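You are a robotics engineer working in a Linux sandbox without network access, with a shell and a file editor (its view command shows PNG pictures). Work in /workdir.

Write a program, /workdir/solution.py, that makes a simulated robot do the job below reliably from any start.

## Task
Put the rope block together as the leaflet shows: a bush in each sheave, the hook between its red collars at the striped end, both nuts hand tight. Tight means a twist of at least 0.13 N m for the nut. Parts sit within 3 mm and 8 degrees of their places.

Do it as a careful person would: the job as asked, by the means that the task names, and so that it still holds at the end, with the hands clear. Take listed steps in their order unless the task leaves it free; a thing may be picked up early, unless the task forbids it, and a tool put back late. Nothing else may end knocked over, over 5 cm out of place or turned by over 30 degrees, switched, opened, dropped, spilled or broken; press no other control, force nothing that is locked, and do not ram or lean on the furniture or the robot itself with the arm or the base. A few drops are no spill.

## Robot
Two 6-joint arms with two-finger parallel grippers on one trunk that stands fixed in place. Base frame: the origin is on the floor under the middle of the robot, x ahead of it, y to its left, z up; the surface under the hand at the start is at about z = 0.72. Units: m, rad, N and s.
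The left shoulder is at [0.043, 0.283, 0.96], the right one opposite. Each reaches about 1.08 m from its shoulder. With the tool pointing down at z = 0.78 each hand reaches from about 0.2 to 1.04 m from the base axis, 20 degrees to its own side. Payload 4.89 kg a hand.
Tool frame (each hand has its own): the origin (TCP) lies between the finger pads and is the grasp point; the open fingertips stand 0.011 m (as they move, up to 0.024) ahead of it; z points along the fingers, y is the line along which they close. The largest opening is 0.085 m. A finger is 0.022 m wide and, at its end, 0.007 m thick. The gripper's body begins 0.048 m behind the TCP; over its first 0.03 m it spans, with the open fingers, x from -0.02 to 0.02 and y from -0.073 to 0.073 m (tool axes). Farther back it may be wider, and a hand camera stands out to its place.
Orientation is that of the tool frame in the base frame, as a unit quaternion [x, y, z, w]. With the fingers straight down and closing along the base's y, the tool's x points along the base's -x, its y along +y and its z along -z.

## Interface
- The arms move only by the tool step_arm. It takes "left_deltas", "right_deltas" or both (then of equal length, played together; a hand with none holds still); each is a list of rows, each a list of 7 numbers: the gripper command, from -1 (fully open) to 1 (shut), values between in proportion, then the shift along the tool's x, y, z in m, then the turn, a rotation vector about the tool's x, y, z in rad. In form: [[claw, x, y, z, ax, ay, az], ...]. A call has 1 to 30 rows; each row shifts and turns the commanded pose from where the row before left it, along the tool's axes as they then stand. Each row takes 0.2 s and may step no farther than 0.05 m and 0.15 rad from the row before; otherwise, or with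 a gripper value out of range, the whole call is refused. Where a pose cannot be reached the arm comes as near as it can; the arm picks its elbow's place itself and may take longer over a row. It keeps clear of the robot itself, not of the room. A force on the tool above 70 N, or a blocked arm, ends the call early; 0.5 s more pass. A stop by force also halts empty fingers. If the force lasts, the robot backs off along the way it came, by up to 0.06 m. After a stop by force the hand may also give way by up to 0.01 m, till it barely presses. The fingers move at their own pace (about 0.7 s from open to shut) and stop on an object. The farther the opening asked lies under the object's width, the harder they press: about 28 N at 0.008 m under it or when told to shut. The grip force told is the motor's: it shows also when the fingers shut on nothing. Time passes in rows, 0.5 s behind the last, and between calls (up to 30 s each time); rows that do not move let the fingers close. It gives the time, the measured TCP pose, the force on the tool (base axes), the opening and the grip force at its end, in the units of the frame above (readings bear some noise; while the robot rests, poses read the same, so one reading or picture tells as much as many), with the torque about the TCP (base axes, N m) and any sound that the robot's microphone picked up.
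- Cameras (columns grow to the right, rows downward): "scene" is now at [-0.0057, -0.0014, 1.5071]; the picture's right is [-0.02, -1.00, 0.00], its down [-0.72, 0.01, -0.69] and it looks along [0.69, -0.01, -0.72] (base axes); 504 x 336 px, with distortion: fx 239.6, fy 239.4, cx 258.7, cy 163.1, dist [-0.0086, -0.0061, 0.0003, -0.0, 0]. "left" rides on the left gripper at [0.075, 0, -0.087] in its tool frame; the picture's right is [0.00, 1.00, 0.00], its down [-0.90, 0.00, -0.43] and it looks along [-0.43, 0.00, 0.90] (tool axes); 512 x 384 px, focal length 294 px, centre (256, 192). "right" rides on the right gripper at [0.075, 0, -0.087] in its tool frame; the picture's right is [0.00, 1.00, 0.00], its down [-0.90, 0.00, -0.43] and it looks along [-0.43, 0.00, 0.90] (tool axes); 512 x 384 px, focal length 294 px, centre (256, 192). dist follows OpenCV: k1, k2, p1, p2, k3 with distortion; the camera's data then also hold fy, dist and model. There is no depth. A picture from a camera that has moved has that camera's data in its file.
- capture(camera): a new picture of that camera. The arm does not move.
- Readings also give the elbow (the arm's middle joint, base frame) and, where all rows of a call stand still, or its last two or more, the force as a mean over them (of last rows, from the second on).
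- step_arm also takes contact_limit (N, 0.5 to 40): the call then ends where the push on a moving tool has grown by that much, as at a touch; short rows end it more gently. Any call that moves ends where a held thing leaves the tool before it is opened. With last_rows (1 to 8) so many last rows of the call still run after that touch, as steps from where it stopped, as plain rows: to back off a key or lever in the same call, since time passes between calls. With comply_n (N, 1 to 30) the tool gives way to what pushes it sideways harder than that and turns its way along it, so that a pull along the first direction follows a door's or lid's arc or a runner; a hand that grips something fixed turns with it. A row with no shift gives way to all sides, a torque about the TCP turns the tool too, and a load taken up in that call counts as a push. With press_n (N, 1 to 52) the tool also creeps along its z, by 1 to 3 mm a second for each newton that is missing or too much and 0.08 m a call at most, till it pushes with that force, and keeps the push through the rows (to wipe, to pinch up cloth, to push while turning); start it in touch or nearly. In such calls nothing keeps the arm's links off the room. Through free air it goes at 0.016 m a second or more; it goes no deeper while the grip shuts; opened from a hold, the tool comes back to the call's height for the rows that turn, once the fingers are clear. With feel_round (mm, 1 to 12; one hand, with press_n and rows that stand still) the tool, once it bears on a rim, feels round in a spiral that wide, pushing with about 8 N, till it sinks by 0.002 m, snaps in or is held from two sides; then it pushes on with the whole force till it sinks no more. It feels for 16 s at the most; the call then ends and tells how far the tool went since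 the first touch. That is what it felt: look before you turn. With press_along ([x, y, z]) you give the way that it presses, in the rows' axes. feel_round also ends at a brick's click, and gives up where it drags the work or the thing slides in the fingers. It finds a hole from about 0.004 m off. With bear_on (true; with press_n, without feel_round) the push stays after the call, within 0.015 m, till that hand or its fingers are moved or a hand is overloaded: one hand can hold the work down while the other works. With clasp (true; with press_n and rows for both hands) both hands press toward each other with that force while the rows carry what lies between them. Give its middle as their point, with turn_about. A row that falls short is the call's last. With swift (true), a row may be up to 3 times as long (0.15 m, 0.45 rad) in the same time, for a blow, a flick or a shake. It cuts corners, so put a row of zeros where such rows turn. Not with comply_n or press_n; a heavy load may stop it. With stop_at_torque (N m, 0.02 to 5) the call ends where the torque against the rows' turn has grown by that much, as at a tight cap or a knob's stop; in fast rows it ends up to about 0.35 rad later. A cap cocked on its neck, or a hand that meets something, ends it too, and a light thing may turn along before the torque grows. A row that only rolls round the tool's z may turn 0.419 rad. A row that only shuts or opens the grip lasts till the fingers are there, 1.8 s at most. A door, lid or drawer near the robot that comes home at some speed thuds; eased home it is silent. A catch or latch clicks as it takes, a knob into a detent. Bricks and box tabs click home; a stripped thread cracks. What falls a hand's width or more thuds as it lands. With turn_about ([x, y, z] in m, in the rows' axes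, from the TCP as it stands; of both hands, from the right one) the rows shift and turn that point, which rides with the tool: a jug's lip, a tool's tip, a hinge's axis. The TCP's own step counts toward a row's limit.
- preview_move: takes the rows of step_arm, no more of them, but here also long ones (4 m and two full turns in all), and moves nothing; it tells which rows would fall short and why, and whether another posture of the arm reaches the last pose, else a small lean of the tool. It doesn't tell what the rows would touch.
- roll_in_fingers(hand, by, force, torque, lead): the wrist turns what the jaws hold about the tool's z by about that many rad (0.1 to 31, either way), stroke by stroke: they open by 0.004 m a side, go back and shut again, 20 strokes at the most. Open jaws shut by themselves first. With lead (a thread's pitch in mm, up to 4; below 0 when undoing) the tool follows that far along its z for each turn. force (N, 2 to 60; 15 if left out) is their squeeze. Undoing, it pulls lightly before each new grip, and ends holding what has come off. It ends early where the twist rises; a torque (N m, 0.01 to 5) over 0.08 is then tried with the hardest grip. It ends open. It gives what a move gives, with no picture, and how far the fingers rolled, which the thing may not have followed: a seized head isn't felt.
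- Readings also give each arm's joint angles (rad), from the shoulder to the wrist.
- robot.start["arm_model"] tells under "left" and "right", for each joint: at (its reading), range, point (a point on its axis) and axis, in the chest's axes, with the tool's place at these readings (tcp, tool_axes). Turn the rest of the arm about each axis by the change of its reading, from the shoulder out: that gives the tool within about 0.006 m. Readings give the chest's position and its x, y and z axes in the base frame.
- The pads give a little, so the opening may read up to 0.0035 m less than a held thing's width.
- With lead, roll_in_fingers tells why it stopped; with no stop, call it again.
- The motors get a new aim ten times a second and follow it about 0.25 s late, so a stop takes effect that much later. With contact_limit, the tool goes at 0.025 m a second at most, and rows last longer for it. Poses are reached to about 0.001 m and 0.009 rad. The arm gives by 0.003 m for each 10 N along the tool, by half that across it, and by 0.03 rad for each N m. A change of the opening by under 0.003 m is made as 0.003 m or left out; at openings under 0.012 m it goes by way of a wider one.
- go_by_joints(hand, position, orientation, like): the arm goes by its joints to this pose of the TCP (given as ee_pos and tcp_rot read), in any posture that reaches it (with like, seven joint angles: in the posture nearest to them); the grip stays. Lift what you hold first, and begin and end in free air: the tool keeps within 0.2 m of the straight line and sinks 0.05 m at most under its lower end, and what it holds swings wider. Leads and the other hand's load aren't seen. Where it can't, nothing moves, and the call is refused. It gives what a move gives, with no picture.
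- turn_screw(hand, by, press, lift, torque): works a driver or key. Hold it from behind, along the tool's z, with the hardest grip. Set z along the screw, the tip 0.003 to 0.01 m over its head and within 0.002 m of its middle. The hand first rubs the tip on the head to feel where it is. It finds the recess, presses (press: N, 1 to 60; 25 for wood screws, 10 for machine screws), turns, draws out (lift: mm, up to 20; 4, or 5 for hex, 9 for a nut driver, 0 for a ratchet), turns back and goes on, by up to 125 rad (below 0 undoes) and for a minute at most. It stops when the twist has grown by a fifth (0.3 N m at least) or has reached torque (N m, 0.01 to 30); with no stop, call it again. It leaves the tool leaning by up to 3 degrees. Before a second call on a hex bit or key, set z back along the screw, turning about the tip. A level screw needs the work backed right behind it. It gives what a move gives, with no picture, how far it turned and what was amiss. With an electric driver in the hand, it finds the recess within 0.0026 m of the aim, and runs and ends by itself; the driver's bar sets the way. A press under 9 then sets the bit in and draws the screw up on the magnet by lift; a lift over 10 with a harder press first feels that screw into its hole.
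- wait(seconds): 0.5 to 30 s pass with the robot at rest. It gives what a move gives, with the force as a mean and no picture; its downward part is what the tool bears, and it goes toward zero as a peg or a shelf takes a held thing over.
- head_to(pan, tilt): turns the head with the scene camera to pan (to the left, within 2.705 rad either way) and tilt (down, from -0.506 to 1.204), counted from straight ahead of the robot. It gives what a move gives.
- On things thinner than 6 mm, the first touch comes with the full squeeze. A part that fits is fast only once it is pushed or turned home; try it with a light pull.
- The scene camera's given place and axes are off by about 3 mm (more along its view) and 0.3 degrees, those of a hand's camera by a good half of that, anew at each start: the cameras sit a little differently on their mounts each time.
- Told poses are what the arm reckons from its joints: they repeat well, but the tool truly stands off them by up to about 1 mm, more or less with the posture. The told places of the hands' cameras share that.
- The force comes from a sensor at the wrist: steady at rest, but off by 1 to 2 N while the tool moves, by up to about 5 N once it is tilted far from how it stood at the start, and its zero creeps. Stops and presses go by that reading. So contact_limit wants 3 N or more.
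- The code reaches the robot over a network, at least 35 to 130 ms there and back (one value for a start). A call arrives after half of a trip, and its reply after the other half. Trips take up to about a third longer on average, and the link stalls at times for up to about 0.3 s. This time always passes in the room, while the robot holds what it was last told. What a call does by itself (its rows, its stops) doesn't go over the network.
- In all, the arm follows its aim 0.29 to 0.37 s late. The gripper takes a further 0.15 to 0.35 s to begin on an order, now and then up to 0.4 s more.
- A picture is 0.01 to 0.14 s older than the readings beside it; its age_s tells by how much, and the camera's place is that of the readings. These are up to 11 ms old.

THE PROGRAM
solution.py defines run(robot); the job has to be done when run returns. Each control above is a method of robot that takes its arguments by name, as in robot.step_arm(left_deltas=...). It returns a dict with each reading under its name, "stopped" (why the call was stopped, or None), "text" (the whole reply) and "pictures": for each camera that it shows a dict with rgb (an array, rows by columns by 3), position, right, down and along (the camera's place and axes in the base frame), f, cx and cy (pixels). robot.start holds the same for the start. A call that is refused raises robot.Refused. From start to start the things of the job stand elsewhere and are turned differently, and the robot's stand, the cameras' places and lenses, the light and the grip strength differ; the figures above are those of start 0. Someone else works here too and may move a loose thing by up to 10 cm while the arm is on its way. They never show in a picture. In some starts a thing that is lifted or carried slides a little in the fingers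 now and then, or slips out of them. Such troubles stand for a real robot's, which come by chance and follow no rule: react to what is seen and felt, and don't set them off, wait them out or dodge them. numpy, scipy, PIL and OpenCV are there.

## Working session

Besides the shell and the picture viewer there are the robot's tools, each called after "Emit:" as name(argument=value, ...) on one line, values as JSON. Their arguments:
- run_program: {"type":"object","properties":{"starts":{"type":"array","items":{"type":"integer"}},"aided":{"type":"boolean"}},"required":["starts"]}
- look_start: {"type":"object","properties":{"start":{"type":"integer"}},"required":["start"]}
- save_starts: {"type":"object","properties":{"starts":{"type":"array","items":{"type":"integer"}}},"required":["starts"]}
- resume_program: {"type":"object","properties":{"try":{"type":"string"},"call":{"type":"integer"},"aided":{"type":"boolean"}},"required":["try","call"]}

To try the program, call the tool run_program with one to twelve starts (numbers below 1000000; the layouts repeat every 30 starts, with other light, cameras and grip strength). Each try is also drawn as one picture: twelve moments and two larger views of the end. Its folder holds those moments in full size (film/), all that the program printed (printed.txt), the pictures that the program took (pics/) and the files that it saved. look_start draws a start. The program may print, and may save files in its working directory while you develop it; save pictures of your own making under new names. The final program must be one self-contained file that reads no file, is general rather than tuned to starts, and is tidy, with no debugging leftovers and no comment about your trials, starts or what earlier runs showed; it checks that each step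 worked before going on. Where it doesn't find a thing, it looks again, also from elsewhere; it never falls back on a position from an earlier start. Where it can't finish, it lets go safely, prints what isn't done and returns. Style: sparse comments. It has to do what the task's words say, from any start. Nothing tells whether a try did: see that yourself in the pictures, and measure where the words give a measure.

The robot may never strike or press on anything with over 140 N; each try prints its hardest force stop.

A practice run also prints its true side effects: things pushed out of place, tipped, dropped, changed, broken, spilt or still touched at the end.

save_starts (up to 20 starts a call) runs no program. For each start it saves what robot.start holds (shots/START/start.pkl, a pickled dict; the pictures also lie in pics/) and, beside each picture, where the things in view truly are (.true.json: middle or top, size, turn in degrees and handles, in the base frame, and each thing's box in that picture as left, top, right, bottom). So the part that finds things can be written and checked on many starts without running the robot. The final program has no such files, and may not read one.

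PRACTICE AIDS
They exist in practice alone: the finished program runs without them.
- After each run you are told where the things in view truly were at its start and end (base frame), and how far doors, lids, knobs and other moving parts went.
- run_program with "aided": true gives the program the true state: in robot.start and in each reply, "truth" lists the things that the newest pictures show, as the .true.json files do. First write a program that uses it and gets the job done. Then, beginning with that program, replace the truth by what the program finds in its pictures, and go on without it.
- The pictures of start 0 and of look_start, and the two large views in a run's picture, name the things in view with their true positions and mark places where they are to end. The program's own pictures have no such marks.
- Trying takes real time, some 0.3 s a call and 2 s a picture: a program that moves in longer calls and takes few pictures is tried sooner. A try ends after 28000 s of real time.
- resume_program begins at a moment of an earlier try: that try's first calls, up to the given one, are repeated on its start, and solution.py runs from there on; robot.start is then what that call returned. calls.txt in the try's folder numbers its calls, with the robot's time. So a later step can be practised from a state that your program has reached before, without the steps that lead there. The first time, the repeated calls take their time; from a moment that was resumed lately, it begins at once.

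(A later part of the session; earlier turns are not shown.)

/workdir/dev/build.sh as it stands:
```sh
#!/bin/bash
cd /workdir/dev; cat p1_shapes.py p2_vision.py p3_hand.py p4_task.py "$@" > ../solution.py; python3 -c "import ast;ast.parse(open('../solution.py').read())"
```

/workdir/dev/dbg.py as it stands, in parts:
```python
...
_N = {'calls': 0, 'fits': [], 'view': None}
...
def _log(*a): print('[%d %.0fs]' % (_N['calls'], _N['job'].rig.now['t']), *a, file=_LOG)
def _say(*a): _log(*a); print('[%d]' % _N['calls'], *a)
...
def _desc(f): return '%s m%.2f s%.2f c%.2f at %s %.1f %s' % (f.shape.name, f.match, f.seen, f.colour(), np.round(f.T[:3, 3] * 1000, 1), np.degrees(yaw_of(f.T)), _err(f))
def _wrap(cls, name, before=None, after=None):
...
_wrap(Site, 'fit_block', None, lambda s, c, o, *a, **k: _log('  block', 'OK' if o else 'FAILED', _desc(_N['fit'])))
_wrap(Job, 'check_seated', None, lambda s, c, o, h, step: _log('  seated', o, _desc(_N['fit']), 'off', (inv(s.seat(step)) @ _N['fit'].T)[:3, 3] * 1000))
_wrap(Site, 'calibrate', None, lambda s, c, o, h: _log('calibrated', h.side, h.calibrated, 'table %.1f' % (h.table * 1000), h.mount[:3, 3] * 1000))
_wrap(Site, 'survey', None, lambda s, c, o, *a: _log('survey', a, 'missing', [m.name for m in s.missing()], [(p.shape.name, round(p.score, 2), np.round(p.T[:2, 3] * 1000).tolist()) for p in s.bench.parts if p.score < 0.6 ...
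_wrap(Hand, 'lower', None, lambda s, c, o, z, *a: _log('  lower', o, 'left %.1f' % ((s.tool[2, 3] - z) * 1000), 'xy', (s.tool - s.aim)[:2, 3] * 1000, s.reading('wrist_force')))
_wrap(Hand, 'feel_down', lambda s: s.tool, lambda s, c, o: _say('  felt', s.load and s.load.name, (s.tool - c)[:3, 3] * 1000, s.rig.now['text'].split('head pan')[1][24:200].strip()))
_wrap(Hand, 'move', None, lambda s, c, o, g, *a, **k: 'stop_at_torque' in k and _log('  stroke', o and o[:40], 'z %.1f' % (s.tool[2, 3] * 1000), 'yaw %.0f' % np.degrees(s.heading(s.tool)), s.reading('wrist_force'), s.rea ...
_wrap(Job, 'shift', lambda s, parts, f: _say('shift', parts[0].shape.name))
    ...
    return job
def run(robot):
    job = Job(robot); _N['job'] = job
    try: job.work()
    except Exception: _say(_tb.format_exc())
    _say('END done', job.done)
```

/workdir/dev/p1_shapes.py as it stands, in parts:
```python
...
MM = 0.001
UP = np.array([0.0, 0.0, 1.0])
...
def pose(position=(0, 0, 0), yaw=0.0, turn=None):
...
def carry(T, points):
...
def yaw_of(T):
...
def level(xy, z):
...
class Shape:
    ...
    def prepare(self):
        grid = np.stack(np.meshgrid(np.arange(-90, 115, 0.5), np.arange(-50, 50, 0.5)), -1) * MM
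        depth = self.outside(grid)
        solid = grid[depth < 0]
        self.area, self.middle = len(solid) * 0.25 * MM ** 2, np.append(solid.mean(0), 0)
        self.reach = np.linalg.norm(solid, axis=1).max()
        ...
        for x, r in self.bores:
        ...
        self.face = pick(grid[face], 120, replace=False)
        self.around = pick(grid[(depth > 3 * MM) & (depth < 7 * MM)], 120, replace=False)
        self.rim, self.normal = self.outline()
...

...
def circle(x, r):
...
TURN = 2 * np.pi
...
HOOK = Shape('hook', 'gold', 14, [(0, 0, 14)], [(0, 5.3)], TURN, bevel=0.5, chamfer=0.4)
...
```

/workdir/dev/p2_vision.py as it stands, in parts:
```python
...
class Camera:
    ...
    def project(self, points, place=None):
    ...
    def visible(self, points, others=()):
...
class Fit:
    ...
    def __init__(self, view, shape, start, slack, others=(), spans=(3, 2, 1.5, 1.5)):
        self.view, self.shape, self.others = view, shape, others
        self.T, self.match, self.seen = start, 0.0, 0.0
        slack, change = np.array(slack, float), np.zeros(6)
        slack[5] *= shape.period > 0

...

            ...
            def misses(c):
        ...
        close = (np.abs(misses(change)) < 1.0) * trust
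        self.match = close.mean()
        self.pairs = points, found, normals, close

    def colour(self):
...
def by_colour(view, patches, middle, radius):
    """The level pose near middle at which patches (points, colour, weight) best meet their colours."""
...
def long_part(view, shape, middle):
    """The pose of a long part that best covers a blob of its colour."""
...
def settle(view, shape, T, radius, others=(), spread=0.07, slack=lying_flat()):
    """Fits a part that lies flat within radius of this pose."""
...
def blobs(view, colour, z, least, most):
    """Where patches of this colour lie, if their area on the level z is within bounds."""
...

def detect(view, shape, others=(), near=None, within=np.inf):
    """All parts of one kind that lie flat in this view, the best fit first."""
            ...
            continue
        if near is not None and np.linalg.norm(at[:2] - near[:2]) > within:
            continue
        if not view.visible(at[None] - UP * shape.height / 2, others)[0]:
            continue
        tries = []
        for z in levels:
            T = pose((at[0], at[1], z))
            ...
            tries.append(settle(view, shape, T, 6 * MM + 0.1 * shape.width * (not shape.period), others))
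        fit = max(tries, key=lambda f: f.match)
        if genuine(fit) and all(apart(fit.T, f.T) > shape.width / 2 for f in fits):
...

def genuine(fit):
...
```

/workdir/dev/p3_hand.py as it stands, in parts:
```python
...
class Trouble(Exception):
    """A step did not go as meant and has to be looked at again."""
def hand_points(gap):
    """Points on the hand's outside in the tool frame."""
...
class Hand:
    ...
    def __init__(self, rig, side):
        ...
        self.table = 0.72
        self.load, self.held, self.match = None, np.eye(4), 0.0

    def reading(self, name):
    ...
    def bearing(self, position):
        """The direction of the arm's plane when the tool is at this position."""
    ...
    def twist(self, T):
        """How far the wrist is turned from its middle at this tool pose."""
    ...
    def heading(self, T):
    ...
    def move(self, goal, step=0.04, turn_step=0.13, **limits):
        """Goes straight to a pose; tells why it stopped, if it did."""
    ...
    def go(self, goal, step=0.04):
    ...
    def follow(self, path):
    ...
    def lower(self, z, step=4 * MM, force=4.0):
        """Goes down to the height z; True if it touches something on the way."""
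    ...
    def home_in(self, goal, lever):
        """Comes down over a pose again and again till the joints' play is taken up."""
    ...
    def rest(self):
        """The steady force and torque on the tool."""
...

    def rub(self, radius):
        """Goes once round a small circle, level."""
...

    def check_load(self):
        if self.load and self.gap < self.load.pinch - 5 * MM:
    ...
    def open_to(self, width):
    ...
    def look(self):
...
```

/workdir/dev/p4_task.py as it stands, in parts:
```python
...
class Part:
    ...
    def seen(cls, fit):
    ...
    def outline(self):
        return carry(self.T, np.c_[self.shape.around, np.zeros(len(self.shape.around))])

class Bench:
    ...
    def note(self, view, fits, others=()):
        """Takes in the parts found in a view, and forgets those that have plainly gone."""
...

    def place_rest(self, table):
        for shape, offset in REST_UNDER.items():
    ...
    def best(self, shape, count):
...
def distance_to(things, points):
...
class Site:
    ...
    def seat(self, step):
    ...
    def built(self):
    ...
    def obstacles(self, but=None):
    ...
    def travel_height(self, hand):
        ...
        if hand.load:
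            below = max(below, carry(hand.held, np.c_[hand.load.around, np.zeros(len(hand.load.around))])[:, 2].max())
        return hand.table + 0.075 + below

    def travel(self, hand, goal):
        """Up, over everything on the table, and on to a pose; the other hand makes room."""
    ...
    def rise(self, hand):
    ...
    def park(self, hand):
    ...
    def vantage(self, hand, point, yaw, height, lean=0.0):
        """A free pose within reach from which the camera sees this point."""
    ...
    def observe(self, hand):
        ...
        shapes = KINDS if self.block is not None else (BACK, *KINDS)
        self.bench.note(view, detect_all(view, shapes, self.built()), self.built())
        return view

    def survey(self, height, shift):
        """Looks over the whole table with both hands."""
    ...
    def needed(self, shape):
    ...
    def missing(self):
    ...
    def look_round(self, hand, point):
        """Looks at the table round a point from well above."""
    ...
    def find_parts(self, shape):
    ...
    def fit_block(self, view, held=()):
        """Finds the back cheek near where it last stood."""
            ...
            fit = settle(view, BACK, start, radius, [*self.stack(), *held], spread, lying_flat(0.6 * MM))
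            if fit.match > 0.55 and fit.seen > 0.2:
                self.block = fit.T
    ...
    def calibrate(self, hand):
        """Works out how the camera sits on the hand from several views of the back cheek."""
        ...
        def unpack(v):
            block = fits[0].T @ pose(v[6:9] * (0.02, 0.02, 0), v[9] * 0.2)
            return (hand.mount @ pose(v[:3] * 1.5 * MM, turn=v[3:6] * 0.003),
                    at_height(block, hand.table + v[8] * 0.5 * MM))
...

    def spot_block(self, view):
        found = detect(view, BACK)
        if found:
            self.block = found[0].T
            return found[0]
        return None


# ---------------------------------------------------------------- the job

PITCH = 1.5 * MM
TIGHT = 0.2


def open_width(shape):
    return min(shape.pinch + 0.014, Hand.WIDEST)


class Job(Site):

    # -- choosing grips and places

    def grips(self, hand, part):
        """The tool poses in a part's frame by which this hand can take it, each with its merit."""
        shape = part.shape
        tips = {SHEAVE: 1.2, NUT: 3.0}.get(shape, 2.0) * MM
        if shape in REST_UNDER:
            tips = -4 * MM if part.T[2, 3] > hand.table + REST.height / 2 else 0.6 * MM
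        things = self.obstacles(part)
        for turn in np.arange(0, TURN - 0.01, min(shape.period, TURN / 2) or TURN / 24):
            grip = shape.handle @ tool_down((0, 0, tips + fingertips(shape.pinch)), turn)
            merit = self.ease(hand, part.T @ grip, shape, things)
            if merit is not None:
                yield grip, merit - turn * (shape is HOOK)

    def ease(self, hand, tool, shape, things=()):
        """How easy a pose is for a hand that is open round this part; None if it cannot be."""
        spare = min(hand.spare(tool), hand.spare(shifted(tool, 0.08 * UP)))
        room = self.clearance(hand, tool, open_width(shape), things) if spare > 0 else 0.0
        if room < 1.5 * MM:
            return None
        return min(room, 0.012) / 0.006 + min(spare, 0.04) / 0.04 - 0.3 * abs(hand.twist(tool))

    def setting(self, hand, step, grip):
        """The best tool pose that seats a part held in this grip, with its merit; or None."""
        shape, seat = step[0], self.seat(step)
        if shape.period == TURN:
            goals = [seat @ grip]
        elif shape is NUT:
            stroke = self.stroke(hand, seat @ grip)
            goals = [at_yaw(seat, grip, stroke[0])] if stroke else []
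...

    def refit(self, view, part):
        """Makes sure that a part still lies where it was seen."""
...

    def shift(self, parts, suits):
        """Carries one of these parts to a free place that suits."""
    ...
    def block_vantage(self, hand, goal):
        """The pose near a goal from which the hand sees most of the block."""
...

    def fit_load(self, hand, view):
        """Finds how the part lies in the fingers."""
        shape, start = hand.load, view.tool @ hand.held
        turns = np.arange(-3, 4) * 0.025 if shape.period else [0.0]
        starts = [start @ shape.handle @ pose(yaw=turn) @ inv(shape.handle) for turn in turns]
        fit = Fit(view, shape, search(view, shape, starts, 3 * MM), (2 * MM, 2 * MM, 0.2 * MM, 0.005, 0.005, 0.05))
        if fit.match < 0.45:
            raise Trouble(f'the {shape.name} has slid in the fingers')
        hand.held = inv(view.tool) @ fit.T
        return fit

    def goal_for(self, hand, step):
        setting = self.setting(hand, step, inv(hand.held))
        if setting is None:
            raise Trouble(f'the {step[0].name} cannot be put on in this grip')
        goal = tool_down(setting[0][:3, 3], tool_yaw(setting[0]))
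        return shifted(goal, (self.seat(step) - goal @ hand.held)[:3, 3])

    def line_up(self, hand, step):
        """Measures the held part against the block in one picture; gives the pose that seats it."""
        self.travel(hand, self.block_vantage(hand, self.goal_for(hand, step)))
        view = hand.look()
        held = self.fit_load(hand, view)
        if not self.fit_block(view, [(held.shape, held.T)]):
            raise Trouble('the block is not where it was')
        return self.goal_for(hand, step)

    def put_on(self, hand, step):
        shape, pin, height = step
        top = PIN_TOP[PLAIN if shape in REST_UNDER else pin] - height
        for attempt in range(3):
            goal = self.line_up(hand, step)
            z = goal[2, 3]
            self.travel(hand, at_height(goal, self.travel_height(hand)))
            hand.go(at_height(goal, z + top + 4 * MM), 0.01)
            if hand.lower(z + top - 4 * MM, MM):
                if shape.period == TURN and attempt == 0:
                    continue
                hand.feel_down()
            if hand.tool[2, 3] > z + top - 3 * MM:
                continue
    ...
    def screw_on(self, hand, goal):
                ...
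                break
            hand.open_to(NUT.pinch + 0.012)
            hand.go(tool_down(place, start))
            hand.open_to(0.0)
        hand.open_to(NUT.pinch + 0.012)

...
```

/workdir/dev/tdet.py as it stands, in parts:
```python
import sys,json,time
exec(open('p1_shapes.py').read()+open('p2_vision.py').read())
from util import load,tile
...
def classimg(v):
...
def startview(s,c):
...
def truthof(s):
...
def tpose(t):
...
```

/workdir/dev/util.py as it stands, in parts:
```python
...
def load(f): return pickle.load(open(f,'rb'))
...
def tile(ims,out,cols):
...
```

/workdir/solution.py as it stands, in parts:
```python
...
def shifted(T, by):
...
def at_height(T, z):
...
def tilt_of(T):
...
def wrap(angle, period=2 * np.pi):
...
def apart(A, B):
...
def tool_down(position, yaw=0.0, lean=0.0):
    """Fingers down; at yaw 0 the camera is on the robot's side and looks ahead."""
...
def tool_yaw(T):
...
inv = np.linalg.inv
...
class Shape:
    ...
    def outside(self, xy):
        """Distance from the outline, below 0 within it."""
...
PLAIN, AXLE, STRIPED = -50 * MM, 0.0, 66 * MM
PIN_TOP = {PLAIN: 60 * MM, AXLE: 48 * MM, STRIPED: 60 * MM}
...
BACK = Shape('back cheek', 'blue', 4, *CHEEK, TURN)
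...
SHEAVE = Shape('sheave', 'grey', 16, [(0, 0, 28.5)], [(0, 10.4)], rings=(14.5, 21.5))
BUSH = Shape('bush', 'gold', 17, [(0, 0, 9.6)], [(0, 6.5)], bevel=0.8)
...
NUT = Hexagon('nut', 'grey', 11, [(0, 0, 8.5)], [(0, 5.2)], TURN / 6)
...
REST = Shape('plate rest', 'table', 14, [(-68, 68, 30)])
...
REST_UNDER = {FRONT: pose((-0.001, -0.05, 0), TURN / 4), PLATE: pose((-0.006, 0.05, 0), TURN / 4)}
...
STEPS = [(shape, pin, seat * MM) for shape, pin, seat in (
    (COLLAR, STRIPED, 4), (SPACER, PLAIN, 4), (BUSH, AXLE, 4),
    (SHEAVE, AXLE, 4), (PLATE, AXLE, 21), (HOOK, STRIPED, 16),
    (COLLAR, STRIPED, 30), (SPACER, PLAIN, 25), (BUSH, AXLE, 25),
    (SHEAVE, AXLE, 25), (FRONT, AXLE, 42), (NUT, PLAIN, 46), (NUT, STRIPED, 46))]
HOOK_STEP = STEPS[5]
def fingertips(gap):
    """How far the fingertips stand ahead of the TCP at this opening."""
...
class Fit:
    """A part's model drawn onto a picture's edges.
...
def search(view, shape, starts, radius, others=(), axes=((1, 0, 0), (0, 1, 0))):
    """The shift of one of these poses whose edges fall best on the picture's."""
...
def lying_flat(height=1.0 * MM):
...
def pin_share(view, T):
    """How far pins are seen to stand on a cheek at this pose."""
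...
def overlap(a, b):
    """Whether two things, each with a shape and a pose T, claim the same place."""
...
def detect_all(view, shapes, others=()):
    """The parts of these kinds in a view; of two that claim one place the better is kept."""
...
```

```bash
cd /workdir/dev; python3 - <<'E'
s=open('p2_vision.py').read()
s=s.replace("""        self.T, self.match, self.seen = start, 0.0, 0.0
""","""        self.T, self.match, self.merit, self.seen = start, 0.0, 0.0, 0.0
""")
s=s.replace("""        self.match = close.mean()
""","""        self.match = close.mean()
        self.merit = (np.exp(-(misses(change) / 0.6) ** 2) * trust).mean()
""")
s=s.replace("fit = max(tries, key=lambda f: f.match)","fit = max(tries, key=lambda f: f.merit)")
open('p2_vision.py','w').write(s)
E
cat > t.py <<'E'
import sys
exec(open('tdet.py').read().split("if __name__")[0])
np.set_printoptions(precision=3,suppress=True)
for s,c in ((8,'right'),(21,'right'),(28,'left'),(9,'left'),(24,'left')):
    v=startview(s,c); T=[tpose(t) for t in truthof(s) if t['name']=='hook'][0]
    sh=HOOK
    print(s,T[:3,3],yaw_of(T),carry(T,sh.middle))
    for at in blobs(v,'gold',0.727,0.25*sh.area,(1.6*sh.area+1.6*sh.width*sh.height)*1.6):
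        if np.linalg.norm(at[:2]-carry(T,sh.middle)[:2])<0.06:
            U=long_part(v,sh,np.append(at[:2],0.72)); f=settle(v,sh,U,0.006)
            print('  blob',at,v.visible(at[None]-UP*0.007),U[:3,3],yaw_of(U),f.match,f.seen,genuine(f))
E
python3 t.py; python3 tdet.py | tail -9
```

```text
8 [ 0.84  -0.214  0.72 ] -1.7802358370342162 [ 0.833 -0.258  0.72 ]
  blob [ 0.831 -0.256  0.727] [ True] [ 0.824 -0.211  0.72 ] -1.7016960206944725 0.5880368 1.0 False
21 [ 0.896 -0.123  0.72 ] 2.9845130209103035 [ 0.852 -0.118  0.72 ]
  blob [ 0.848 -0.112  0.727] [ True] [ 0.897 -0.121  0.72 ] 2.8797932657906435 1.0 0.7905759162303665 True
28 [ 0.785 -0.216  0.72 ] -1.6231562043547263 [ 0.786 -0.261  0.72 ]
  blob [ 0.785 -0.252  0.727] [ True] [ 0.778 -0.202  0.72 ] -1.5707963267948968 0.42638364 0.9353233830845771 False
9 [ 0.832 -0.165  0.72 ] -2.0420352248333655 [ 0.814 -0.206  0.72 ]
  blob [ 0.829 -0.191  0.727] [ True] [ 0.828 -0.153  0.72 ] -1.9634954084936216 0.5052151 0.8258706467661692 False
24 [ 0.791 -0.224  0.72 ] -1.2740903539558606 [ 0.806 -0.266  0.72 ]
  blob [ 0.799 -0.251  0.727] [ True] [ 0.775 -0.203  0.72 ] -1.3089969389957476 0.39738387 0.945 False
back cheek 39 [-0.19  0.4  -0.24  0.06  0.89  0.89] [2.05 2.   0.92 0.32 0.06 0.04] [0.73 0.76]
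middle plate 28 [-0.19 -0.38 -0.02  0.48  0.92  1.  ] [2.23 1.3  0.65 2.28 0.08 0.01] [0.67 0.93]
front cheek 28 [-0.72 -0.38 -0.37  0.04  0.87  0.99] [2.56 1.54 0.8  0.28 0.03 0.01] [0.81 0.96]
sheave 61 [-0.53 -0.27 -0.07  0.    0.92  1.  ] [2.06 1.49 0.66 0.   0.07 0.  ] [0.72 0.98]
bush 83 [-0.14  0.7  -0.06  0.    0.95  0.95] [1.9  2.3  0.14 0.   0.06 0.07] [0.71 0.53]
spacer 74 [-0.04  0.34 -0.18  0.    0.82  0.74] [2.24 2.05 0.08 0.   0.09 0.17] [0.64 0.4 ]
collar 78 [ 0.08  0.54 -0.23  0.    0.98  0.98] [2.   2.21 0.13 0.   0.02 0.01] [0.88 0.94]
hook 29 [-0.38  1.12 -0.29 -0.5   0.96  0.95] [2.78 1.97 0.34 2.   0.09 0.06] [0.63 0.68]
nut 64 [ 0.18  0.17 -0.03  0.68  0.97  0.97] [1.8  1.6  0.04 3.09 0.05 0.06] [0.78 0.67]
```

```bash
cd /workdir/dev; cat > t.py <<'E'
import sys
exec(open('tdet.py').read().split("if __name__")[0])
ims=[]
for s,c in ((8,'right'),(28,'left'),(24,'left')):
    v=startview(s,c); T=[tpose(t) for t in truthof(s) if t['name']=='hook'][0]
    sh=HOOK
    for at in blobs(v,'gold',0.727,0.25*sh.area,(1.6*sh.area+1.6*sh.width*sh.height)*1.6):
        if np.linalg.norm(at[:2]-carry(T,sh.middle)[:2])<0.06:
            U=long_part(v,sh,np.append(at[:2],0.72))
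            im=cv2.resize(classimg(v)//2+v.rgb.astype(np.uint8)//2,None,fx=4,fy=4)
            for xy,col in ((sh.face[:60],(255,0,0)),(sh.around[:60],(0,0,255))):
                for p in v.project(carry(U,level(xy,0.01)))*4+1.5: cv2.circle(im,(int(p[0]),int(p[1])),2,col,-1)
            c=(v.project(at)*4).astype(int); x0=max(c[0]-250,0); y0=min(c[1]-200,384*4-400); ims.append(im[y0:y0+400,x0:x0+500])
tile(ims,'m.png',3)
E
python3 t.py
```

```text
(no output)
```

View /workdir/dev/m.png

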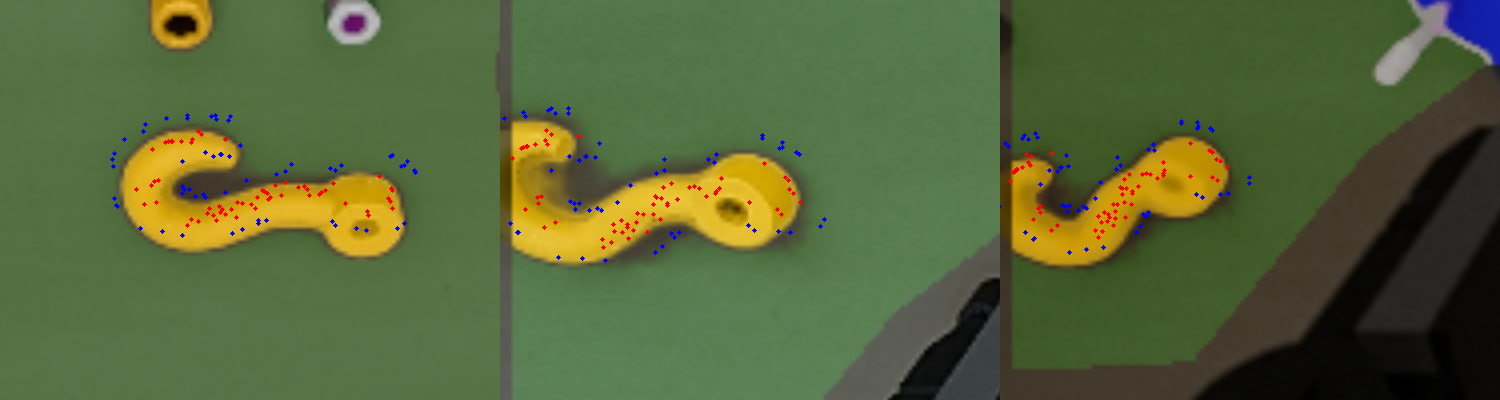

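```bash
cd /workdir/dev; python3 - <<'E'
s=open('p2_vision.py').read()
a=s.index("        tries = []\n        for z in levels:"); b=s.index("        fit = max(tries")
s=s[:a]+"""        starts = [pose((at[0], at[1], z)) for z in levels]
        if shape.period == TURN:
            tries = [settle(view, shape, long_part(view, shape, T[:3, 3]), 0.014, others, 0.12) for T in starts]
        else:
            tries = [settle(view, shape, T, 6 * MM + 0.1 * shape.width, others) for T in starts]
"""+s[b:]
s=s.replace("def detect(view, shape, others=(), near=None, within=np.inf):","def detect(view, shape, others=()):")
s=s.replace("""        if near is not None and np.linalg.norm(at[:2] - near[:2]) > within:
            continue
""","")
open('p2_vision.py','w').write(s)
s=open('p1_shapes.py').read()
s=s.replace("(depth > 3 * MM) & (depth < 7 * MM)","(depth > 4 * MM) & (depth < 8 * MM)")
open('p1_shapes.py','w').write(s)
E
python3 tdet.py
```

```text
MISS 3 right back cheek seen 0.77 match 0.94 col 0.84 [359. 215.] None
MISS 12 right bush seen 1.00 match 0.96 col 1.00 [452. 165.] 
MISS 12 right bush seen 1.00 match 0.86 col 1.00 [466. 235.] 
MISS 12 right collar seen 1.00 match 0.97 col 0.98 [480. 252.] 
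MISS 12 right nut seen 1.00 match 0.94 col 0.00 [441. 218.] 
MISS 15 right spacer seen 0.75 match 0.88 col 0.91 [497. 109.] 
MISS 21 right hook seen 0.93 match 1.00 col 0.98 [346. 245.] 
491 7 0 1.0278105735778809
back cheek 39 [-0.19  0.41 -0.25  0.06  0.89  0.89] [2.05 2.   0.92 0.32 0.06 0.04] [0.73 0.76]
middle plate 28 [-0.17 -0.38 -0.05  0.03  0.93  1.  ] [2.23 1.3  0.68 0.43 0.06 0.  ] [0.78 1.  ]
front cheek 28 [-0.72 -0.39 -0.37  0.04  0.87  0.99] [2.56 1.54 0.8  0.28 0.03 0.01] [0.81 0.96]
sheave 61 [-0.53 -0.27 -0.07  0.    0.92  1.  ] [2.06 1.49 0.66 0.   0.07 0.  ] [0.72 0.98]
bush 83 [-0.14  0.7  -0.06  0.    0.95  0.95] [1.9  2.3  0.14 0.   0.06 0.07] [0.71 0.53]
spacer 74 [-0.04  0.34 -0.18  0.    0.82  0.74] [2.24 2.05 0.08 0.   0.09 0.17] [0.64 0.4 ]
collar 78 [ 0.08  0.54 -0.23  0.    0.98  0.98] [2.   2.21 0.13 0.   0.02 0.01] [0.88 0.94]
hook 36 [-0.62  0.92 -0.29  0.03  0.98  0.95] [2.13 2.27 0.33 0.48 0.02 0.05] [0.9 0.8]
nut 64 [ 0.18  0.17 -0.03  0.68  0.97  0.97] [1.8  1.6  0.04 3.09 0.05 0.06] [0.78 0.67]
```

```bash
cd /workdir/dev; python3 - <<'E'
s=open('p4_task.py').read()

s=s.replace("return carry(self.T, np.c_[self.shape.around, np.zeros(len(self.shape.around))])","return carry(self.T, level(self.shape.around, 0))")
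s=s.replace("""            below = max(below, carry(hand.held, np.c_[hand.load.around, np.zeros(len(hand.load.around))])[:, 2].max())
        return hand.table + 0.075 + below""","""            below = max(below, Part(hand.load, hand.held).outline()[:, 2].max())
        return hand.table + 0.08 + below""")
s=s.replace("""        self.bench.note(view, detect_all(view, shapes, self.built()), self.built())
        return view
""","""        self.bench.note(view, detect_all(view, shapes, self.built()), self.built())
        self.bench.forget_under(self.built())
        return view
""")
s=s.replace("""    def place_rest(self, table):""","""    def forget_under(self, things):
        self.parts = [p for p in self.parts if not any(overlap(p, Part(*thing)) for thing in things)]

    def place_rest(self, table):""")
s=s.replace("if fit.match > 0.55 and fit.seen > 0.2:","if fit.match > 0.6 and fit.seen > 0.12:")
s=s.replace("pose(v[:3] * 1.5 * MM, turn=v[3:6] * 0.003)","pose(v[:3] * (1.5, 1.5, 2.5) * MM, turn=v[3:6] * 0.003)")
a=s.index("    def spot_block"); b=s.index("# ---------------------------------------------------------------- the job")
s=s[:a]+'''    def spot_block(self, view):
        """Finds the block by its colours, a hand's width or so from where it last stood."""
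        things = [(shape, inv(self.block) @ T) for shape, T in self.built() if shape is not HOOK]
        pins = np.array([(x, 0, top - 3 * MM) for x, top in PIN_TOP.items() if x != AXLE])
        patches = [(pins, 'grey', 0.1), (level(BACK.around[:40], 0), 'blue', -0.5)]
        for i, (shape, T) in enumerate(things):
            faces = [(shape.face[:30], shape.colour, np.sqrt(shape.area / BACK.area))]
            if shape.stripe is not None:
                faces.append((shape.band, 'gold', 0.3))
            for xy, colour, weight in faces:
                points = carry(T, level(xy, shape.height))
                bare = np.ones(len(points), bool)
                for upper, U in things[i + 1:]:
                    bare &= upper.outside(carry(inv(U), points)[:, :2]) > 2 * MM
                if bare.any():
                    patches.append((points[bare], colour, weight * bare.mean()))
        old, self.block = self.block, by_colour(view, patches, self.block[:3, 3], 0.13)
        fit = self.fit_block(view)
        if fit is None or (pin_share(view, fit.T) or 0.0) < 0.25:
            self.block = old
            return None
        self.bench.forget_under(self.built())
        return fit

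    def find_block(self):
        middle = carry(self.block, BACK.middle)
        for turn, hand in itertools.product((0, 0.9, -0.9), self.nearest_first(middle)):
            goal = self.vantage(hand, middle, hand.bearing(middle) + turn, 0.33)
            if goal is not None:
                hand.open_to(hand.WIDEST)
                self.travel(hand, goal)
                view = hand.look()
                if self.fit_block(view) or self.spot_block(view):
                    return
        raise Trouble('the block is not to be seen')

    def nearest_first(self, point):
        return sorted(self.hands, key=lambda hand: np.linalg.norm((hand.aim[:3, 3] - point)[:2]))


'''+s[b:]

s=s.replace('''PITCH = 1.5 * MM
TIGHT = 0.2


def open_width(shape):
    return min(shape.pinch + 0.014, Hand.WIDEST)


class Job(Site):

''','''PITCH = 1.5 * MM
SNUG, TIGHT = 0.16, 0.22


class BlockMoved(Trouble):
    pass


def open_width(shape):
    return min(shape.pinch + 0.014, Hand.WIDEST)


def grip_on(shape, turn, on_table=True):
    """A tool pose that grips a part, in the part's frame."""
    tips = {SHEAVE: 1.5, NUT: 3.0}.get(shape, 2.0)
    if shape in REST_UNDER:
        tips = 0.6 if on_table else -4.0
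    return shape.handle @ tool_down((0, 0, tips * MM + fingertips(shape.pinch)), turn)


def at_yaw(seat, grip, yaw):
    """The tool pose of this yaw that puts a round part, so gripped, on its seat."""
    return seat @ pose(yaw=yaw - yaw_of(seat) - tool_yaw(grip)) @ grip


def on_flats(start, yaw):
    """The yaw at or just after start at which the jaws meet a nut's flats as they do at yaw."""
    return start + 0.1 - (start + 0.1 - yaw) % NUT.period


def mouths(step):
    """How high over its seat a part meets the ends of what it goes over."""
    shape, pin, height = step
    if shape is SHEAVE:
        return [BUSH.height]
    return [PIN_TOP[x] - height for x in ((PLAIN, AXLE) if shape in REST_UNDER else (pin,))]


class Job(Site):
    def __init__(self, robot):
        super().__init__(robot)
        self.begun, self.taken = False, None

''')
a=s.index("        shape = part.shape\n        tips = "); b=s.index("            merit = self.ease(hand, part.T @ grip, shape, things)")
s=s[:a]+'''        shape, things = part.shape, self.obstacles(part)
        for turn in np.arange(0, TURN - 0.01, min(shape.period, TURN / 2) or TURN / 24):
            grip = grip_on(shape, turn, part.T[2, 3] < hand.table + REST.height / 2)
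'''+s[b:]

a=s.index("    def refit(self"); b=s.index("    def shift(self")
s=s[:a]+'''    def refit(self, hand, view, part, least_colour=0.3):
        """Makes sure that a part still lies where it was seen."""
        z = hand.table + REST.height * (part.T[2, 3] > hand.table + REST.height / 2)
        slack = lying_flat(0.1 * MM if hand.calibrated else 2 * MM)
        fit = settle(view, part.shape, at_height(part.T, z), 7 * MM, self.built(), slack=slack)
        if fit.match < 0.5 or fit.colour() < least_colour:
            self.bench.forget(part)
            raise Trouble(f'the {part.shape.name} is not where it was')
        part.T = at_height(fit.T, z)
        return fit

    def take(self, hand, part, grip):
        shape = part.shape
        hand.open_to(hand.WIDEST)
        self.travel(hand, at_height(part.T @ grip, self.travel_height(hand)))
        self.refit(hand, self.observe(hand), part)
        if self.ease(hand, part.T @ grip, shape, self.obstacles(part)) is None:
            raise Trouble(f'there is no room for this grip on the {shape.name}')
        hand.open_to(open_width(shape))
        hand.reach_down(shifted(part.T @ grip, 0.024 * UP))
        self.refit(hand, hand.look(), part)
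        hand.reach_down(part.T @ grip)
        hand.close_on(shape)
        view = hand.look()
        hand.match = self.refit(hand, view, part, 0.0).match
        held = inv(view.tool) @ part.T
        if np.linalg.norm((held @ shape.handle)[:2, 3]) > 4 * MM:
            raise Trouble(f'the {shape.name} is not well between the fingers')
        self.bench.forget(part)
        hand.load, hand.held, self.taken = shape, held, part

    def put_down(self, hand, place):
        goal = place.T @ inv(hand.held)
        goal = tool_down(goal[:3, 3], tool_yaw(goal))
        self.travel(hand, at_height(goal, self.travel_height(hand)))
        hand.lower(goal[2, 3] + 0.016)
        hand.lower(goal[2, 3] - MM, 2 * MM)
        hand.let_go()
        self.bench.parts.append(place)
        self.rise(hand)

'''+s[b:]
s=s.replace("""    def forget_under(self, things):""","""    def forget(self, part):
        self.parts = [p for p in self.parts if p is not part]

    def forget_under(self, things):""")

a=s.index("    def fit_load(self")
s=s[:a]+'''    def fit_load(self, hand, view):
        """Finds how the part lies in the fingers now."""
        shape, start = hand.load, view.tool @ hand.held
        fit = settle(view, shape, start, 1.5 * MM, spread=0.02, slack=(MM, MM, 0.1 * MM, 0.005, 0.005, 0.02))
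        if fit.match < hand.match - 0.2 or apart(fit.T, start) > MM:
            slack = 2 * MM, 2 * MM, 1.5 * MM, 0.02, 0.02, 0.05
            fit = max((settle(view, shape, shifted(start, -drop * MM * UP), 3 * MM, slack=slack)
                       for drop in (0, 2, 4)), key=lambda f: f.merit)
            if fit.match < 0.6 or start[2, 3] - fit.T[2, 3] > 3.5 * MM or tilt_of(fit.T) > 0.035:
                raise Trouble(f'the {shape.name} has slid in the fingers')
        hand.held = inv(view.tool) @ fit.T
        return fit

    def goal_for(self, hand, step):
        setting = self.setting(hand, step, inv(hand.held))
        if setting is None:
            raise Trouble(f'the {step[0].name} cannot be put on in this grip')
        goal = tool_down(setting[0][:3, 3], tool_yaw(setting[0]))
        return shifted(goal, (self.seat(step) - goal @ hand.held)[:3, 3])

    def line_up(self, hand, step):
        """Measures the held part against the block in one picture; gives the pose that seats it."""
        self.travel(hand, self.block_vantage(hand, self.goal_for(hand, step)))
        view = hand.look()
        held = self.fit_load(hand, view)
        if not self.fit_block(view, [(held.shape, held.T)]):
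            raise BlockMoved('the block is not where it was')
        return self.goal_for(hand, step)

    def enter(self, hand, z):
        """Gets the held part past the end of a pin, which it meets with the tool at the height z."""
        free = hand.rest()[2]
        for radius in (1.0, 1.5, 2.0, 2.5, 3.0, None):
            touched = hand.lower(z - 3 * MM, MM, 3.0)
            if not touched and hand.rest()[2] - free < 1.5:
                return True
            if radius is None or hand.tool[2, 3] > z + 3 * MM:
                return False
            hand.rub(radius * MM, 1.5 * MM * touched)

    def put_on(self, hand, step):
        shape = step[0]
        for _ in range(3):
            goal = self.line_up(hand, step)
            z = goal[2, 3]
            self.travel(hand, at_height(goal, self.travel_height(hand)))
            for i, mouth in enumerate(mouths(step)):
                if hand.lower(z + mouth + 3 * MM):
                    break
                if i == 0:
                    hand.home_in(goal, 0.06 * (shape.period == TURN))
                if not self.enter(hand, z + mouth):
                    break
            else:
                if shape is NUT:
                    return hand.lower(z, MM, 3.0)
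                hand.lower(z + 3 * MM, force=6.0)
                hand.lower(z - MM, MM)
                if hand.tool[2, 3] < z + 2 * MM:
                    return hand.let_go()
        raise Trouble(f'the {shape.name} does not go on')

    # -- parts that are on their pins

    def hold_for(self, step):
        """The hand that best reaches a part in its seat, and its tool pose there."""
        grips = [grip_on(step[0], turn, False) for turn in (0, np.pi)]
        options = [(setting[1] + 3 * hand.calibrated - 20 * apart(hand.aim, setting[0]), hand, setting[0])
                   for hand in self.hands for grip in grips if (setting := self.setting(hand, step, grip))]
        if not options:
            raise Trouble(f'the place of the {step[0].name} is out of reach')
        return max(options, key=lambda option: option[0])[1:]

    def on_pin(self, step):
        """The pose in which a picture shows this step's part on its pin; None if it does not."""
        shape = step[0]
        hand, tool = self.hold_for(step)
        self.rise(hand)
        hand.open_to(hand.WIDEST)
        self.travel(hand, at_height(tool, self.travel_height(hand) + 0.02))
        view = hand.look()
        if not self.fit_block(view, [(shape, self.seat(step))]):
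            raise BlockMoved('the block is not where it was')
        others = [thing for thing in self.built() if thing[0] is not HOOK or shape is not HOOK]
        if shape is HOOK:
            offsets = [pose(yaw=yaw) @ pose(turn=(0, droop, 0))
                       for yaw in np.arange(-0.8, 0.8, 0.025) for droop in (0, 0.085)]
        else:
            offsets = [pose(rise * UP, yaw) for rise in np.arange(0, 0.013, 0.002)
                       for yaw in (np.arange(6) * TURN / 36 if shape is NUT else [0.0])]
        start = search(view, shape, [self.seat(step) @ T for T in offsets], MM, others)
        fit = Fit(view, shape, start, (0.4 * MM, 0.4 * MM, 2 * MM, 0.03, 0.03, 0.1), others)
        return fit.T if fit.match > 0.55 and fit.colour() > 0.3 else None

    def take_hold(self, step, T):
        """Grips a part that is on its pin in the pose T."""
        shape = step[0]
        hand, tool = self.hold_for(step)
        if shape is NUT:
            yaw = on_flats(hand.heading(tool), tool_yaw(T @ grip_on(NUT, 0)))
            tool = tool_down(T[:3, 3] + (tool - self.seat(step))[:3, 3], yaw)
        else:
            tool = T @ inv(self.seat(step)) @ tool
            tool = tool_down(tool[:3, 3], tool_yaw(tool))
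        hand.open_to(open_width(shape))
        self.travel(hand, at_height(tool, self.travel_height(hand)))
        hand.reach_down(tool)
        hand.close_on(shape)
        return hand

    def screw_on(self, hand, step):
        """Runs the gripped nut down its pin stroke by stroke, till the wrist feels it tight."""
        seated = self.seat(step) @ grip_on(NUT, 0)
        start, stroke = self.stroke(hand, seated) or (hand.heading(hand.aim), NUT.period)
        place, hand.load = hand.aim[:3, 3].copy(), None
        for _ in range(int(55 / stroke)):
            hand.open_to(0.0)
            place[2] = max(place[2] - PITCH * stroke / TURN, seated[2, 3])
            pace = 0.07 if place[2] - seated[2, 3] < 2 * MM else 0.14
            stiff = hand.move(tool_down(place, start - stroke), turn_step=pace, stop_at_torque=0.14)
            hand.open_to(NUT.pinch + 0.012)
            hand.go(tool_down(place, on_flats(start, hand.heading(hand.tool))))
            if stiff and self.tighten(hand):
                return hand.open_to(NUT.pinch + 0.012)
        raise Trouble('the nut does not get tight')

    def tighten(self, hand):
        """Turns a nut on in small steps; True once the wrist bears a steady twist."""
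        free, twists = hand.rest()[5], [0.0] * 4
        hand.close_on(NUT)
        for _ in range(24):
            hand.follow([hand.aim @ pose(yaw=0.025)] * 4)
            twists.append(hand.reading('torque')[2] - free)
            if twists[-1] > TIGHT or min(twists[-4:]) > SNUG:
                return True
        return False

    def point_hook(self):
        """Swivels the hook back into line with the cheeks, should it have swung."""
        for _ in range(4):
            T = self.on_pin(HOOK_STEP)
            if T is None:
                break
            swing = wrap(yaw_of(T) - yaw_of(self.block))
            if abs(swing) < 0.05:
                return
            hand = self.take_hold(HOOK_STEP, T)
            eye = pose(T[:3, 3])
            hand.follow([eye @ pose(yaw=-s * swing) @ inv(eye) @ hand.aim for s in np.linspace(0, 1, 12)])
            hand.let_go()
        raise Trouble('the hook does not point along the block')

    # -- the steps in their order

    def in_the_way(self, part, step, goal):
        thing = [(part.shape, part.T)]
        under = step[0] is HOOK and distance_to(thing, Part(HOOK, at_height(self.seat(step), 0)).outline()) < 0.01
        return under or distance_to(thing, carry(goal, hand_points(open_width(step[0])))) < 1.5 * MM

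    def fetch(self, step):
        """Takes a part for this step, first moving what is out of reach or in the way."""
        shape = step[0]
        for _ in range(5):
            self.find_parts(shape)
            parts = self.bench.best(shape, self.needed(shape))
            plan = self.plan(step, parts)
            if plan is None:
                self.shift(parts, lambda place: self.plan(step, [place]))
                continue
            hand, part, grip = plan
            goal = self.setting(hand, step, grip)[0]
            blocking = [p for p in self.bench.parts if p is not part and self.in_the_way(p, step, goal)]
            if not blocking:
                self.take(hand, part, grip)
                return hand
            self.shift(blocking[:1], lambda place: not self.in_the_way(place, step, goal))
        raise Trouble(f'no {shape.name} can be fetched')

    def seated(self, step, T):
        return T is not None and T[2, 3] < self.seat(step)[2, 3] + 4 * MM and tilt_of(T) < 0.15

    def do(self, step):
        """Carries out one step of the leaflet, from wherever an earlier go left it."""
        shape = step[0]
        T = self.on_pin(step) if self.begun else None
        if T is None:
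            hand = self.fetch(step)
            self.begun = True
            self.put_on(hand, step)
        elif shape is NUT:
            hand = self.take_hold(step, T)
        elif not self.seated(step, T):
            hand = self.take_hold(step, T)
            hand.lower((self.seat(step) @ inv(T) @ hand.tool)[2, 3], MM, 8.0)
            hand.let_go()
        if shape is NUT:
            self.screw_on(hand, step)
        if not self.seated(step, self.on_pin(step)):
            raise Trouble(f'the {shape.name} is not in its place')
        self.done, self.begun = self.done + 1, False

    def free_hands(self):
        for hand in self.hands:
            if hand.load:
                self.put_down(hand, self.taken)
            hand.let_go()
            self.rise(hand)

    def recover(self, trouble):
        """Frees both hands and looks round where they were at work."""
        busy = [(hand, hand.aim[:3, 3].copy()) for hand in self.hands if hand.aim[2, 3] < hand.table + 0.2]
        self.free_hands()
        if isinstance(trouble, BlockMoved):
            self.find_block()
        for hand, where in busy:
            if self.missing():
                self.look_round(hand, where)

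    def persist(self, action, *arguments):
        """Does something, and after a mishap looks at the table and does it again."""
        trouble = None
        for _ in range(8):
            try:
                if trouble:
                    print(f'Looking again: {trouble}.')
                    self.recover(trouble)
                return action(*arguments)
            except Trouble as new:
                trouble = new
        raise trouble

    def get_ready(self):
        self.find_parts(STEPS[0][0])
        for hand in self.hands * 2:
            if not hand.calibrated:
                self.calibrate(hand)

    def work(self):
        self.persist(self.get_ready)
        for step in STEPS:
            self.persist(self.do, step)
        self.persist(self.point_hook)

    def stand_back(self):
        self.free_hands()
        for hand in self.hands:
            self.park(hand)
'''
open('p4_task.py','w').write(s)

s=open('p3_hand.py').read()
a=s.index("    def rub(self"); b=s.index("    def check_load")
s=s[:a]+'''    def rub(self, radius, press):
        """Goes down by press, and then once round a small circle."""
        middle = shifted(self.aim, -press * UP)
        ring = [shifted(middle, (radius * np.cos(a), radius * np.sin(a), 0)) for a in np.arange(13) * TURN / 10]
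        self.follow([middle, *ring, middle])

    def reach_down(self, goal):
        """Goes over a pose and carefully down to it."""
        if apart(goal, self.tool) > MM or abs(wrap(tool_yaw(goal) - tool_yaw(self.tool))) > 0.01:
            self.go(at_height(goal, self.aim[2, 3]))
        if self.lower(goal[2, 3], 5 * MM, 5.0) and self.tool[2, 3] > goal[2, 3] + 1.5 * MM:
            raise Trouble(f'the {self.side} hand met something on its way down')

    def close_on(self, shape):
        self.open_to(shape.pinch - 9 * MM if shape.pinch > 0.021 else 0.0)
        self.around = shape
        if abs(self.gap + 0.7 * MM - shape.pinch) > 3 * MM:
            raise Trouble(f'the {shape.name} is not between the fingers')

    def let_go(self):
        if self.around:
            self.open_to(max(self.gap, self.around.pinch) + 0.012)
        self.load = self.around = None

'''+s[b:]
s=s.replace("""        self.load, self.held, self.match = None, np.eye(4), 0.0
""","""        self.around, self.load = None, None
        self.held, self.match = np.eye(4), 0.0
""")
open('p3_hand.py','w').write(s)

s=open('p4_task.py').read()
s=s.replace("""            hand.open_to(0.0)
            place[2] = max(""","""            hand.close_on(NUT)
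            place[2] = max(""")
s=s.replace("""            hand.open_to(NUT.pinch + 0.012)
            hand.go(tool_down(place, on_flats""","""            hand.let_go()
            hand.go(tool_down(place, on_flats""")
s=s.replace("return hand.open_to(NUT.pinch + 0.012)","return hand.let_go()")
open('p4_task.py','w').write(s)

s=open('dbg.py').read()
s=s.replace("""_wrap(Job, 'check_seated', None, lambda s, c, o, h, step: _log('  seated', o, _desc(_N['fit']), 'off', (inv(s.seat(step)) @ _N['fit'].T)[:3, 3] * 1000))""",
"""_wrap(Job, 'on_pin', None, lambda s, c, o, step: _log('  on_pin', 'YES' if isinstance(o, np.ndarray) else 'NO', _desc(_N['fit']), 'off', (inv(s.seat(step)) @ _N['fit'].T)[:3, 3] * 1000, 'tilt %.1f swing %.1f' % (np.degrees(tilt_of(_N['fit'].T)), np.degrees(wrap(yaw_of(_N['fit'].T) - yaw_of(s.block))))))""")
a=s.index("_wrap(Hand, 'feel_down'"); b=s.index("_wrap(Hand, 'move'")
s=s[:a]+"""_wrap(Hand, 'rub', lambda s, *a: s.tool, lambda s, c, o, r, p: _say('  rub', s.load and s.load.name, r * 1000, (s.tool - c)[:3, 3] * 1000, s.reading('wrist_force')))
_wrap(Hand, 'rest', None, lambda s, c, o: _log('  rest', o, 'z %.1f' % (s.tool[2, 3] * 1000)))
_wrap(Hand, 'home_in', lambda s, g, l: (_N['calls'], (s.tool - g)[:2, 3] * 1000), lambda s, c, o, g, l: _log('  home', c[1], '->', (s.tool - g)[:2, 3] * 1000, 'dyaw %.2f' % np.degrees(wrap(tool_yaw(s.tool) - tool_yaw(g))), 'n', _N['calls'] - c[0]))
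_wrap(Hand, 'follow', None, lambda s, c, o, p: len(p) == 4 and _log('  twist', s.reading('torque')[2], 'yaw %.1f' % np.degrees(s.heading(s.tool)), s.gap))
_wrap(Site, 'spot_block', None, lambda s, c, o, v: _say('spot_block', bool(o)))
_wrap(Job, 'take_hold', lambda s, step, T: _say('take_hold', step[0].name))
_wrap(Job, 'point_hook', _checkpoint)
"""+s[b:]
s=s.replace("""def run(robot):
    job = Job(robot); _N['job'] = job
    try: job.work()
    except Exception: _say(_tb.format_exc())
    _say('END done', job.done)
""","""def run(robot):
    job = Job(robot); _N['job'] = job
    try: job.work()
    except Exception: _say(_tb.format_exc())
    try: job.stand_back()
    except Exception: _say(_tb.format_exc())
    _say('END done', job.done)
""")
open('dbg.py','w').write(s)
E
cat > e1.py <<'E'

_line_up = Job.line_up
_rng = np.random.default_rng(5)
def _off_line_up(self, hand, step):
    goal = _line_up(self, hand, step)
    a = _rng.uniform(0, TURN)
    _say('  offset', step[0].name, np.round(np.degrees(a)))
    return shifted(goal, 1.3 * MM * np.array([np.cos(a), np.sin(a), 0]))
Job.line_up = _off_line_up
E
./build.sh dbg.py e1.py; python3 -m pyflakes ../solution.py 2>/dev/null | head
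```

```text
(no output)
```

Emit:
run_program(starts=[0], aided=true)

```text
start 0: the program ran to its end; ended at 146 s after 82 calls; force stops 0; side effects: none; picture: runs/014_start0/film.png
truly, at the start (base frame, m): back cheek middle [0.713, -0.013, 0.75], turned 2.0 degrees; middle plate middle [0.743, 0.209, 0.736], turned -56.0 degrees; front cheek middle [0.837, 0.249, 0.736], turned -56.0 degrees; sheave middle [0.628, 0.212, 0.728], turned 75.0 degrees; bronze bush middle [0.606, -0.024, 0.728], turned -109.0 degrees; long spacer middle [0.741, 0.083, 0.728], turned -61.0 degrees; hook collar middle [0.619, -0.082, 0.726], turned -101.0 degrees; sheave middle [0.617, 0.351, 0.728], turned 4.0 degrees; bronze bush middle [0.691, -0.096, 0.728], turned -66.0 degrees; long spacer middle [0.617, 0.11, 0.728], turned 164.0 degrees; hook collar middle [0.763, -0.096, 0.726], turned -94.0 degrees; hook middle [0.86, -0.085, 0.727], turned -114.0 degrees; nut middle [0.581, -0.167, 0.725], turned 71.0 degrees; nut middle [0.591, -0.262, 0.725], turned -70.0 degrees; plate rest middle [0.79, 0.228, 0.727], turned -56.0 degrees
truly, at the end (base frame, m): back cheek middle [0.713, -0.014, 0.75], turned 1.0 degrees; middle plate middle [0.743, 0.209, 0.736], turned -56.0 degrees; front cheek middle [0.837, 0.249, 0.736], turned -56.0 degrees; sheave middle [0.628, 0.212, 0.728], turned 75.0 degrees; bronze bush middle [0.606, -0.024, 0.728], turned -109.0 degrees; long spacer middle [0.741, 0.083, 0.728], turned -61.0 degrees; hook collar middle [0.619, -0.083, 0.726], turned -101.0 degrees; sheave middle [0.617, 0.351, 0.728], turned 4.0 degrees; bronze bush middle [0.691, -0.096, 0.728], turned -66.0 degrees; hook collar middle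 [0.733, -0.172, 0.726], turned -89.0 degrees; hook middle [0.86, -0.085, 0.727], turned -114.0 degrees; nut middle [0.581, -0.167, 0.725], turned 71.0 degrees; nut middle [0.591, -0.262, 0.725], turned -70.0 degrees; stove leg middle [0.677, 0.845, 0.808], turned -90.0 degrees
[46] Looking again: the collar is not where it was.
[62]   offset collar 290.0
[72]   rub collar 1.0 [ 0.4  0.4 -1.7] [-0.2, 0.3, -0.4]
[75] Traceback (most recent call last):
  File "solution.py", line 1613, in run
    try: job.work()
         ~~~~~~~~^^
  File "solution.py", line 1507, in work
    self.persist(self.do, step)
    ~~~~~~~~~~~~^^^^^^^^^^^^^^^
  File "solution.py", line 1493, in persist
    return action(*arguments)
  File "solution.py", line 1561, in new
    try: out = old(self, *a, **k)
               ~~~^^^^^^^^^^^^^^^
  File "solution.py", line 1455, in do
    self.put_on(hand, step)
    ~~~~~~~~~~~^^^^^^^^^^^^
  File "solution.py", line 1323, in put_on
    hand.lower(z + 3 * MM, force=6.0)
    ~~~~~~~~~~^^^^^^^^^^^^^^^^^^^^^^^
  File "solution.py", line 1565, in new
    if after: after(self, ctx, out, *a, **k)
              ~~~~~^^^^^^^^^^^^^^^^^^^^^^^^^
TypeError: <lambda>() got an unexpected keyword argument 'force'

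[82] END done 0
```

```bash
cd /workdir/dev; sed -i "s/_wrap(Hand, 'lower', None, lambda s, c, o, z, \*a:/_wrap(Hand, 'lower', None, lambda s, c, o, z, *a, **k:/" dbg.py; ./build.sh dbg.py e1.py; sed -n '/step 0/,$p' ../runs/014_start0/log.txt | cut -c1-200 | head -32
```

```text
[40 72s] === step 0 collar
[40 72s] take collar right [764. -92. 720.] twist -0 spare 0.134
[42 74s]   refit collar m0.95 s1.00 c1.00 at [763.9 -94.7 719.9] -0.0 err [ 0.9  1.3 -0.1] tilt 0
[45 81s]   lower False left -0.2 xy [0.18 0.04] [0.0, 0.1, -0.3]
[46 81s] TROUBLE the collar is not where it was
[46 81s]   refit collar m0.00 s0.89 c0.00 at [ 770.9 -101.7  719.9] -0.0 err [37.9 70.3 -0.1] tilt 0
[46 81s]   gap 0.0381
[50 85s] === step 0 collar
[50 85s] take collar right [621. -79. 720.] twist -5 spare 0.257
[52 89s]   refit collar m0.95 s1.00 c1.00 at [620.4 -81.6 719.9] 0.0 err [ 1.4  0.4 -0.1] tilt 0
[55 96s]   lower False left 0.6 xy [ 0.02 -0.  ] [-0.3, 0.8, 0.7]
[56 96s]   refit collar m0.93 s1.00 c1.00 at [620.5 -81.8 719.9] -0.0 err [ 1.5  0.2 -0.1] tilt 0
[57 98s]   lower False left -0.3 xy [-0.78 -0.  ] [0.5, 0.5, 0.6]
[59 100s]   refit collar m0.97 s0.59 c1.00 at [620.1 -81.7 719.9] -0.0 err [ 1.1  0.3 -0.1] tilt 0
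[59 100s]   gap 0.0236
[62 104s]   held collar m0.98 s0.59 c0.99 at [743.3  39.8 808.7] -12.7 err [ 0.3  0.8 -0.3] tilt 0 moved [-0.02  0.02  0.  ] tilt 0.1 gap 0.0236
[62 104s]   block OK back cheek m0.91 s0.93 c0.90 at [705.1 -12.6 719.7] 1.8 err [ 0.1  0.6 -0.3] tilt 0 dyaw -0.2
[62 104s]   offset collar 290.0
[64 107s]   lower False left -0.4 xy [ 0.52 -0.04] [0.5, 0.3, -0.2]
[69 116s]   home [0.58 0.32] -> [ 0.08 -0.18] dyaw -0.17 n 5
[70 117s]   rest [ 0.1   0.3  -0.3  -0.06  0.02  0.01] z 807.7
[71 120s]   lower True left 1.7 xy [0.11 0.05] [0.0, 0.4, -0.6]
[72 124s]   rub collar 1.0 [ 0.4  0.4 -1.7] [-0.2, 0.3, -0.4]
[73 125s]   lower False left 0.1 xy [0.51 0.45] [-0.1, 0.4, -0.5]
[74 126s]   rest [ 0.    0.4  -0.3  -0.12  0.03  0.01] z 802.3
[75 129s] Traceback (most recent call last):
  File "solution.py", line 1613, in run
    try: job.work()
         ~~~~~~~~^^
  File "solution.py", line 1507, in work
    self.persist(self.do, step)
    ~~~~~~~~~~~~^^^^^^^^^^^^^^^
```

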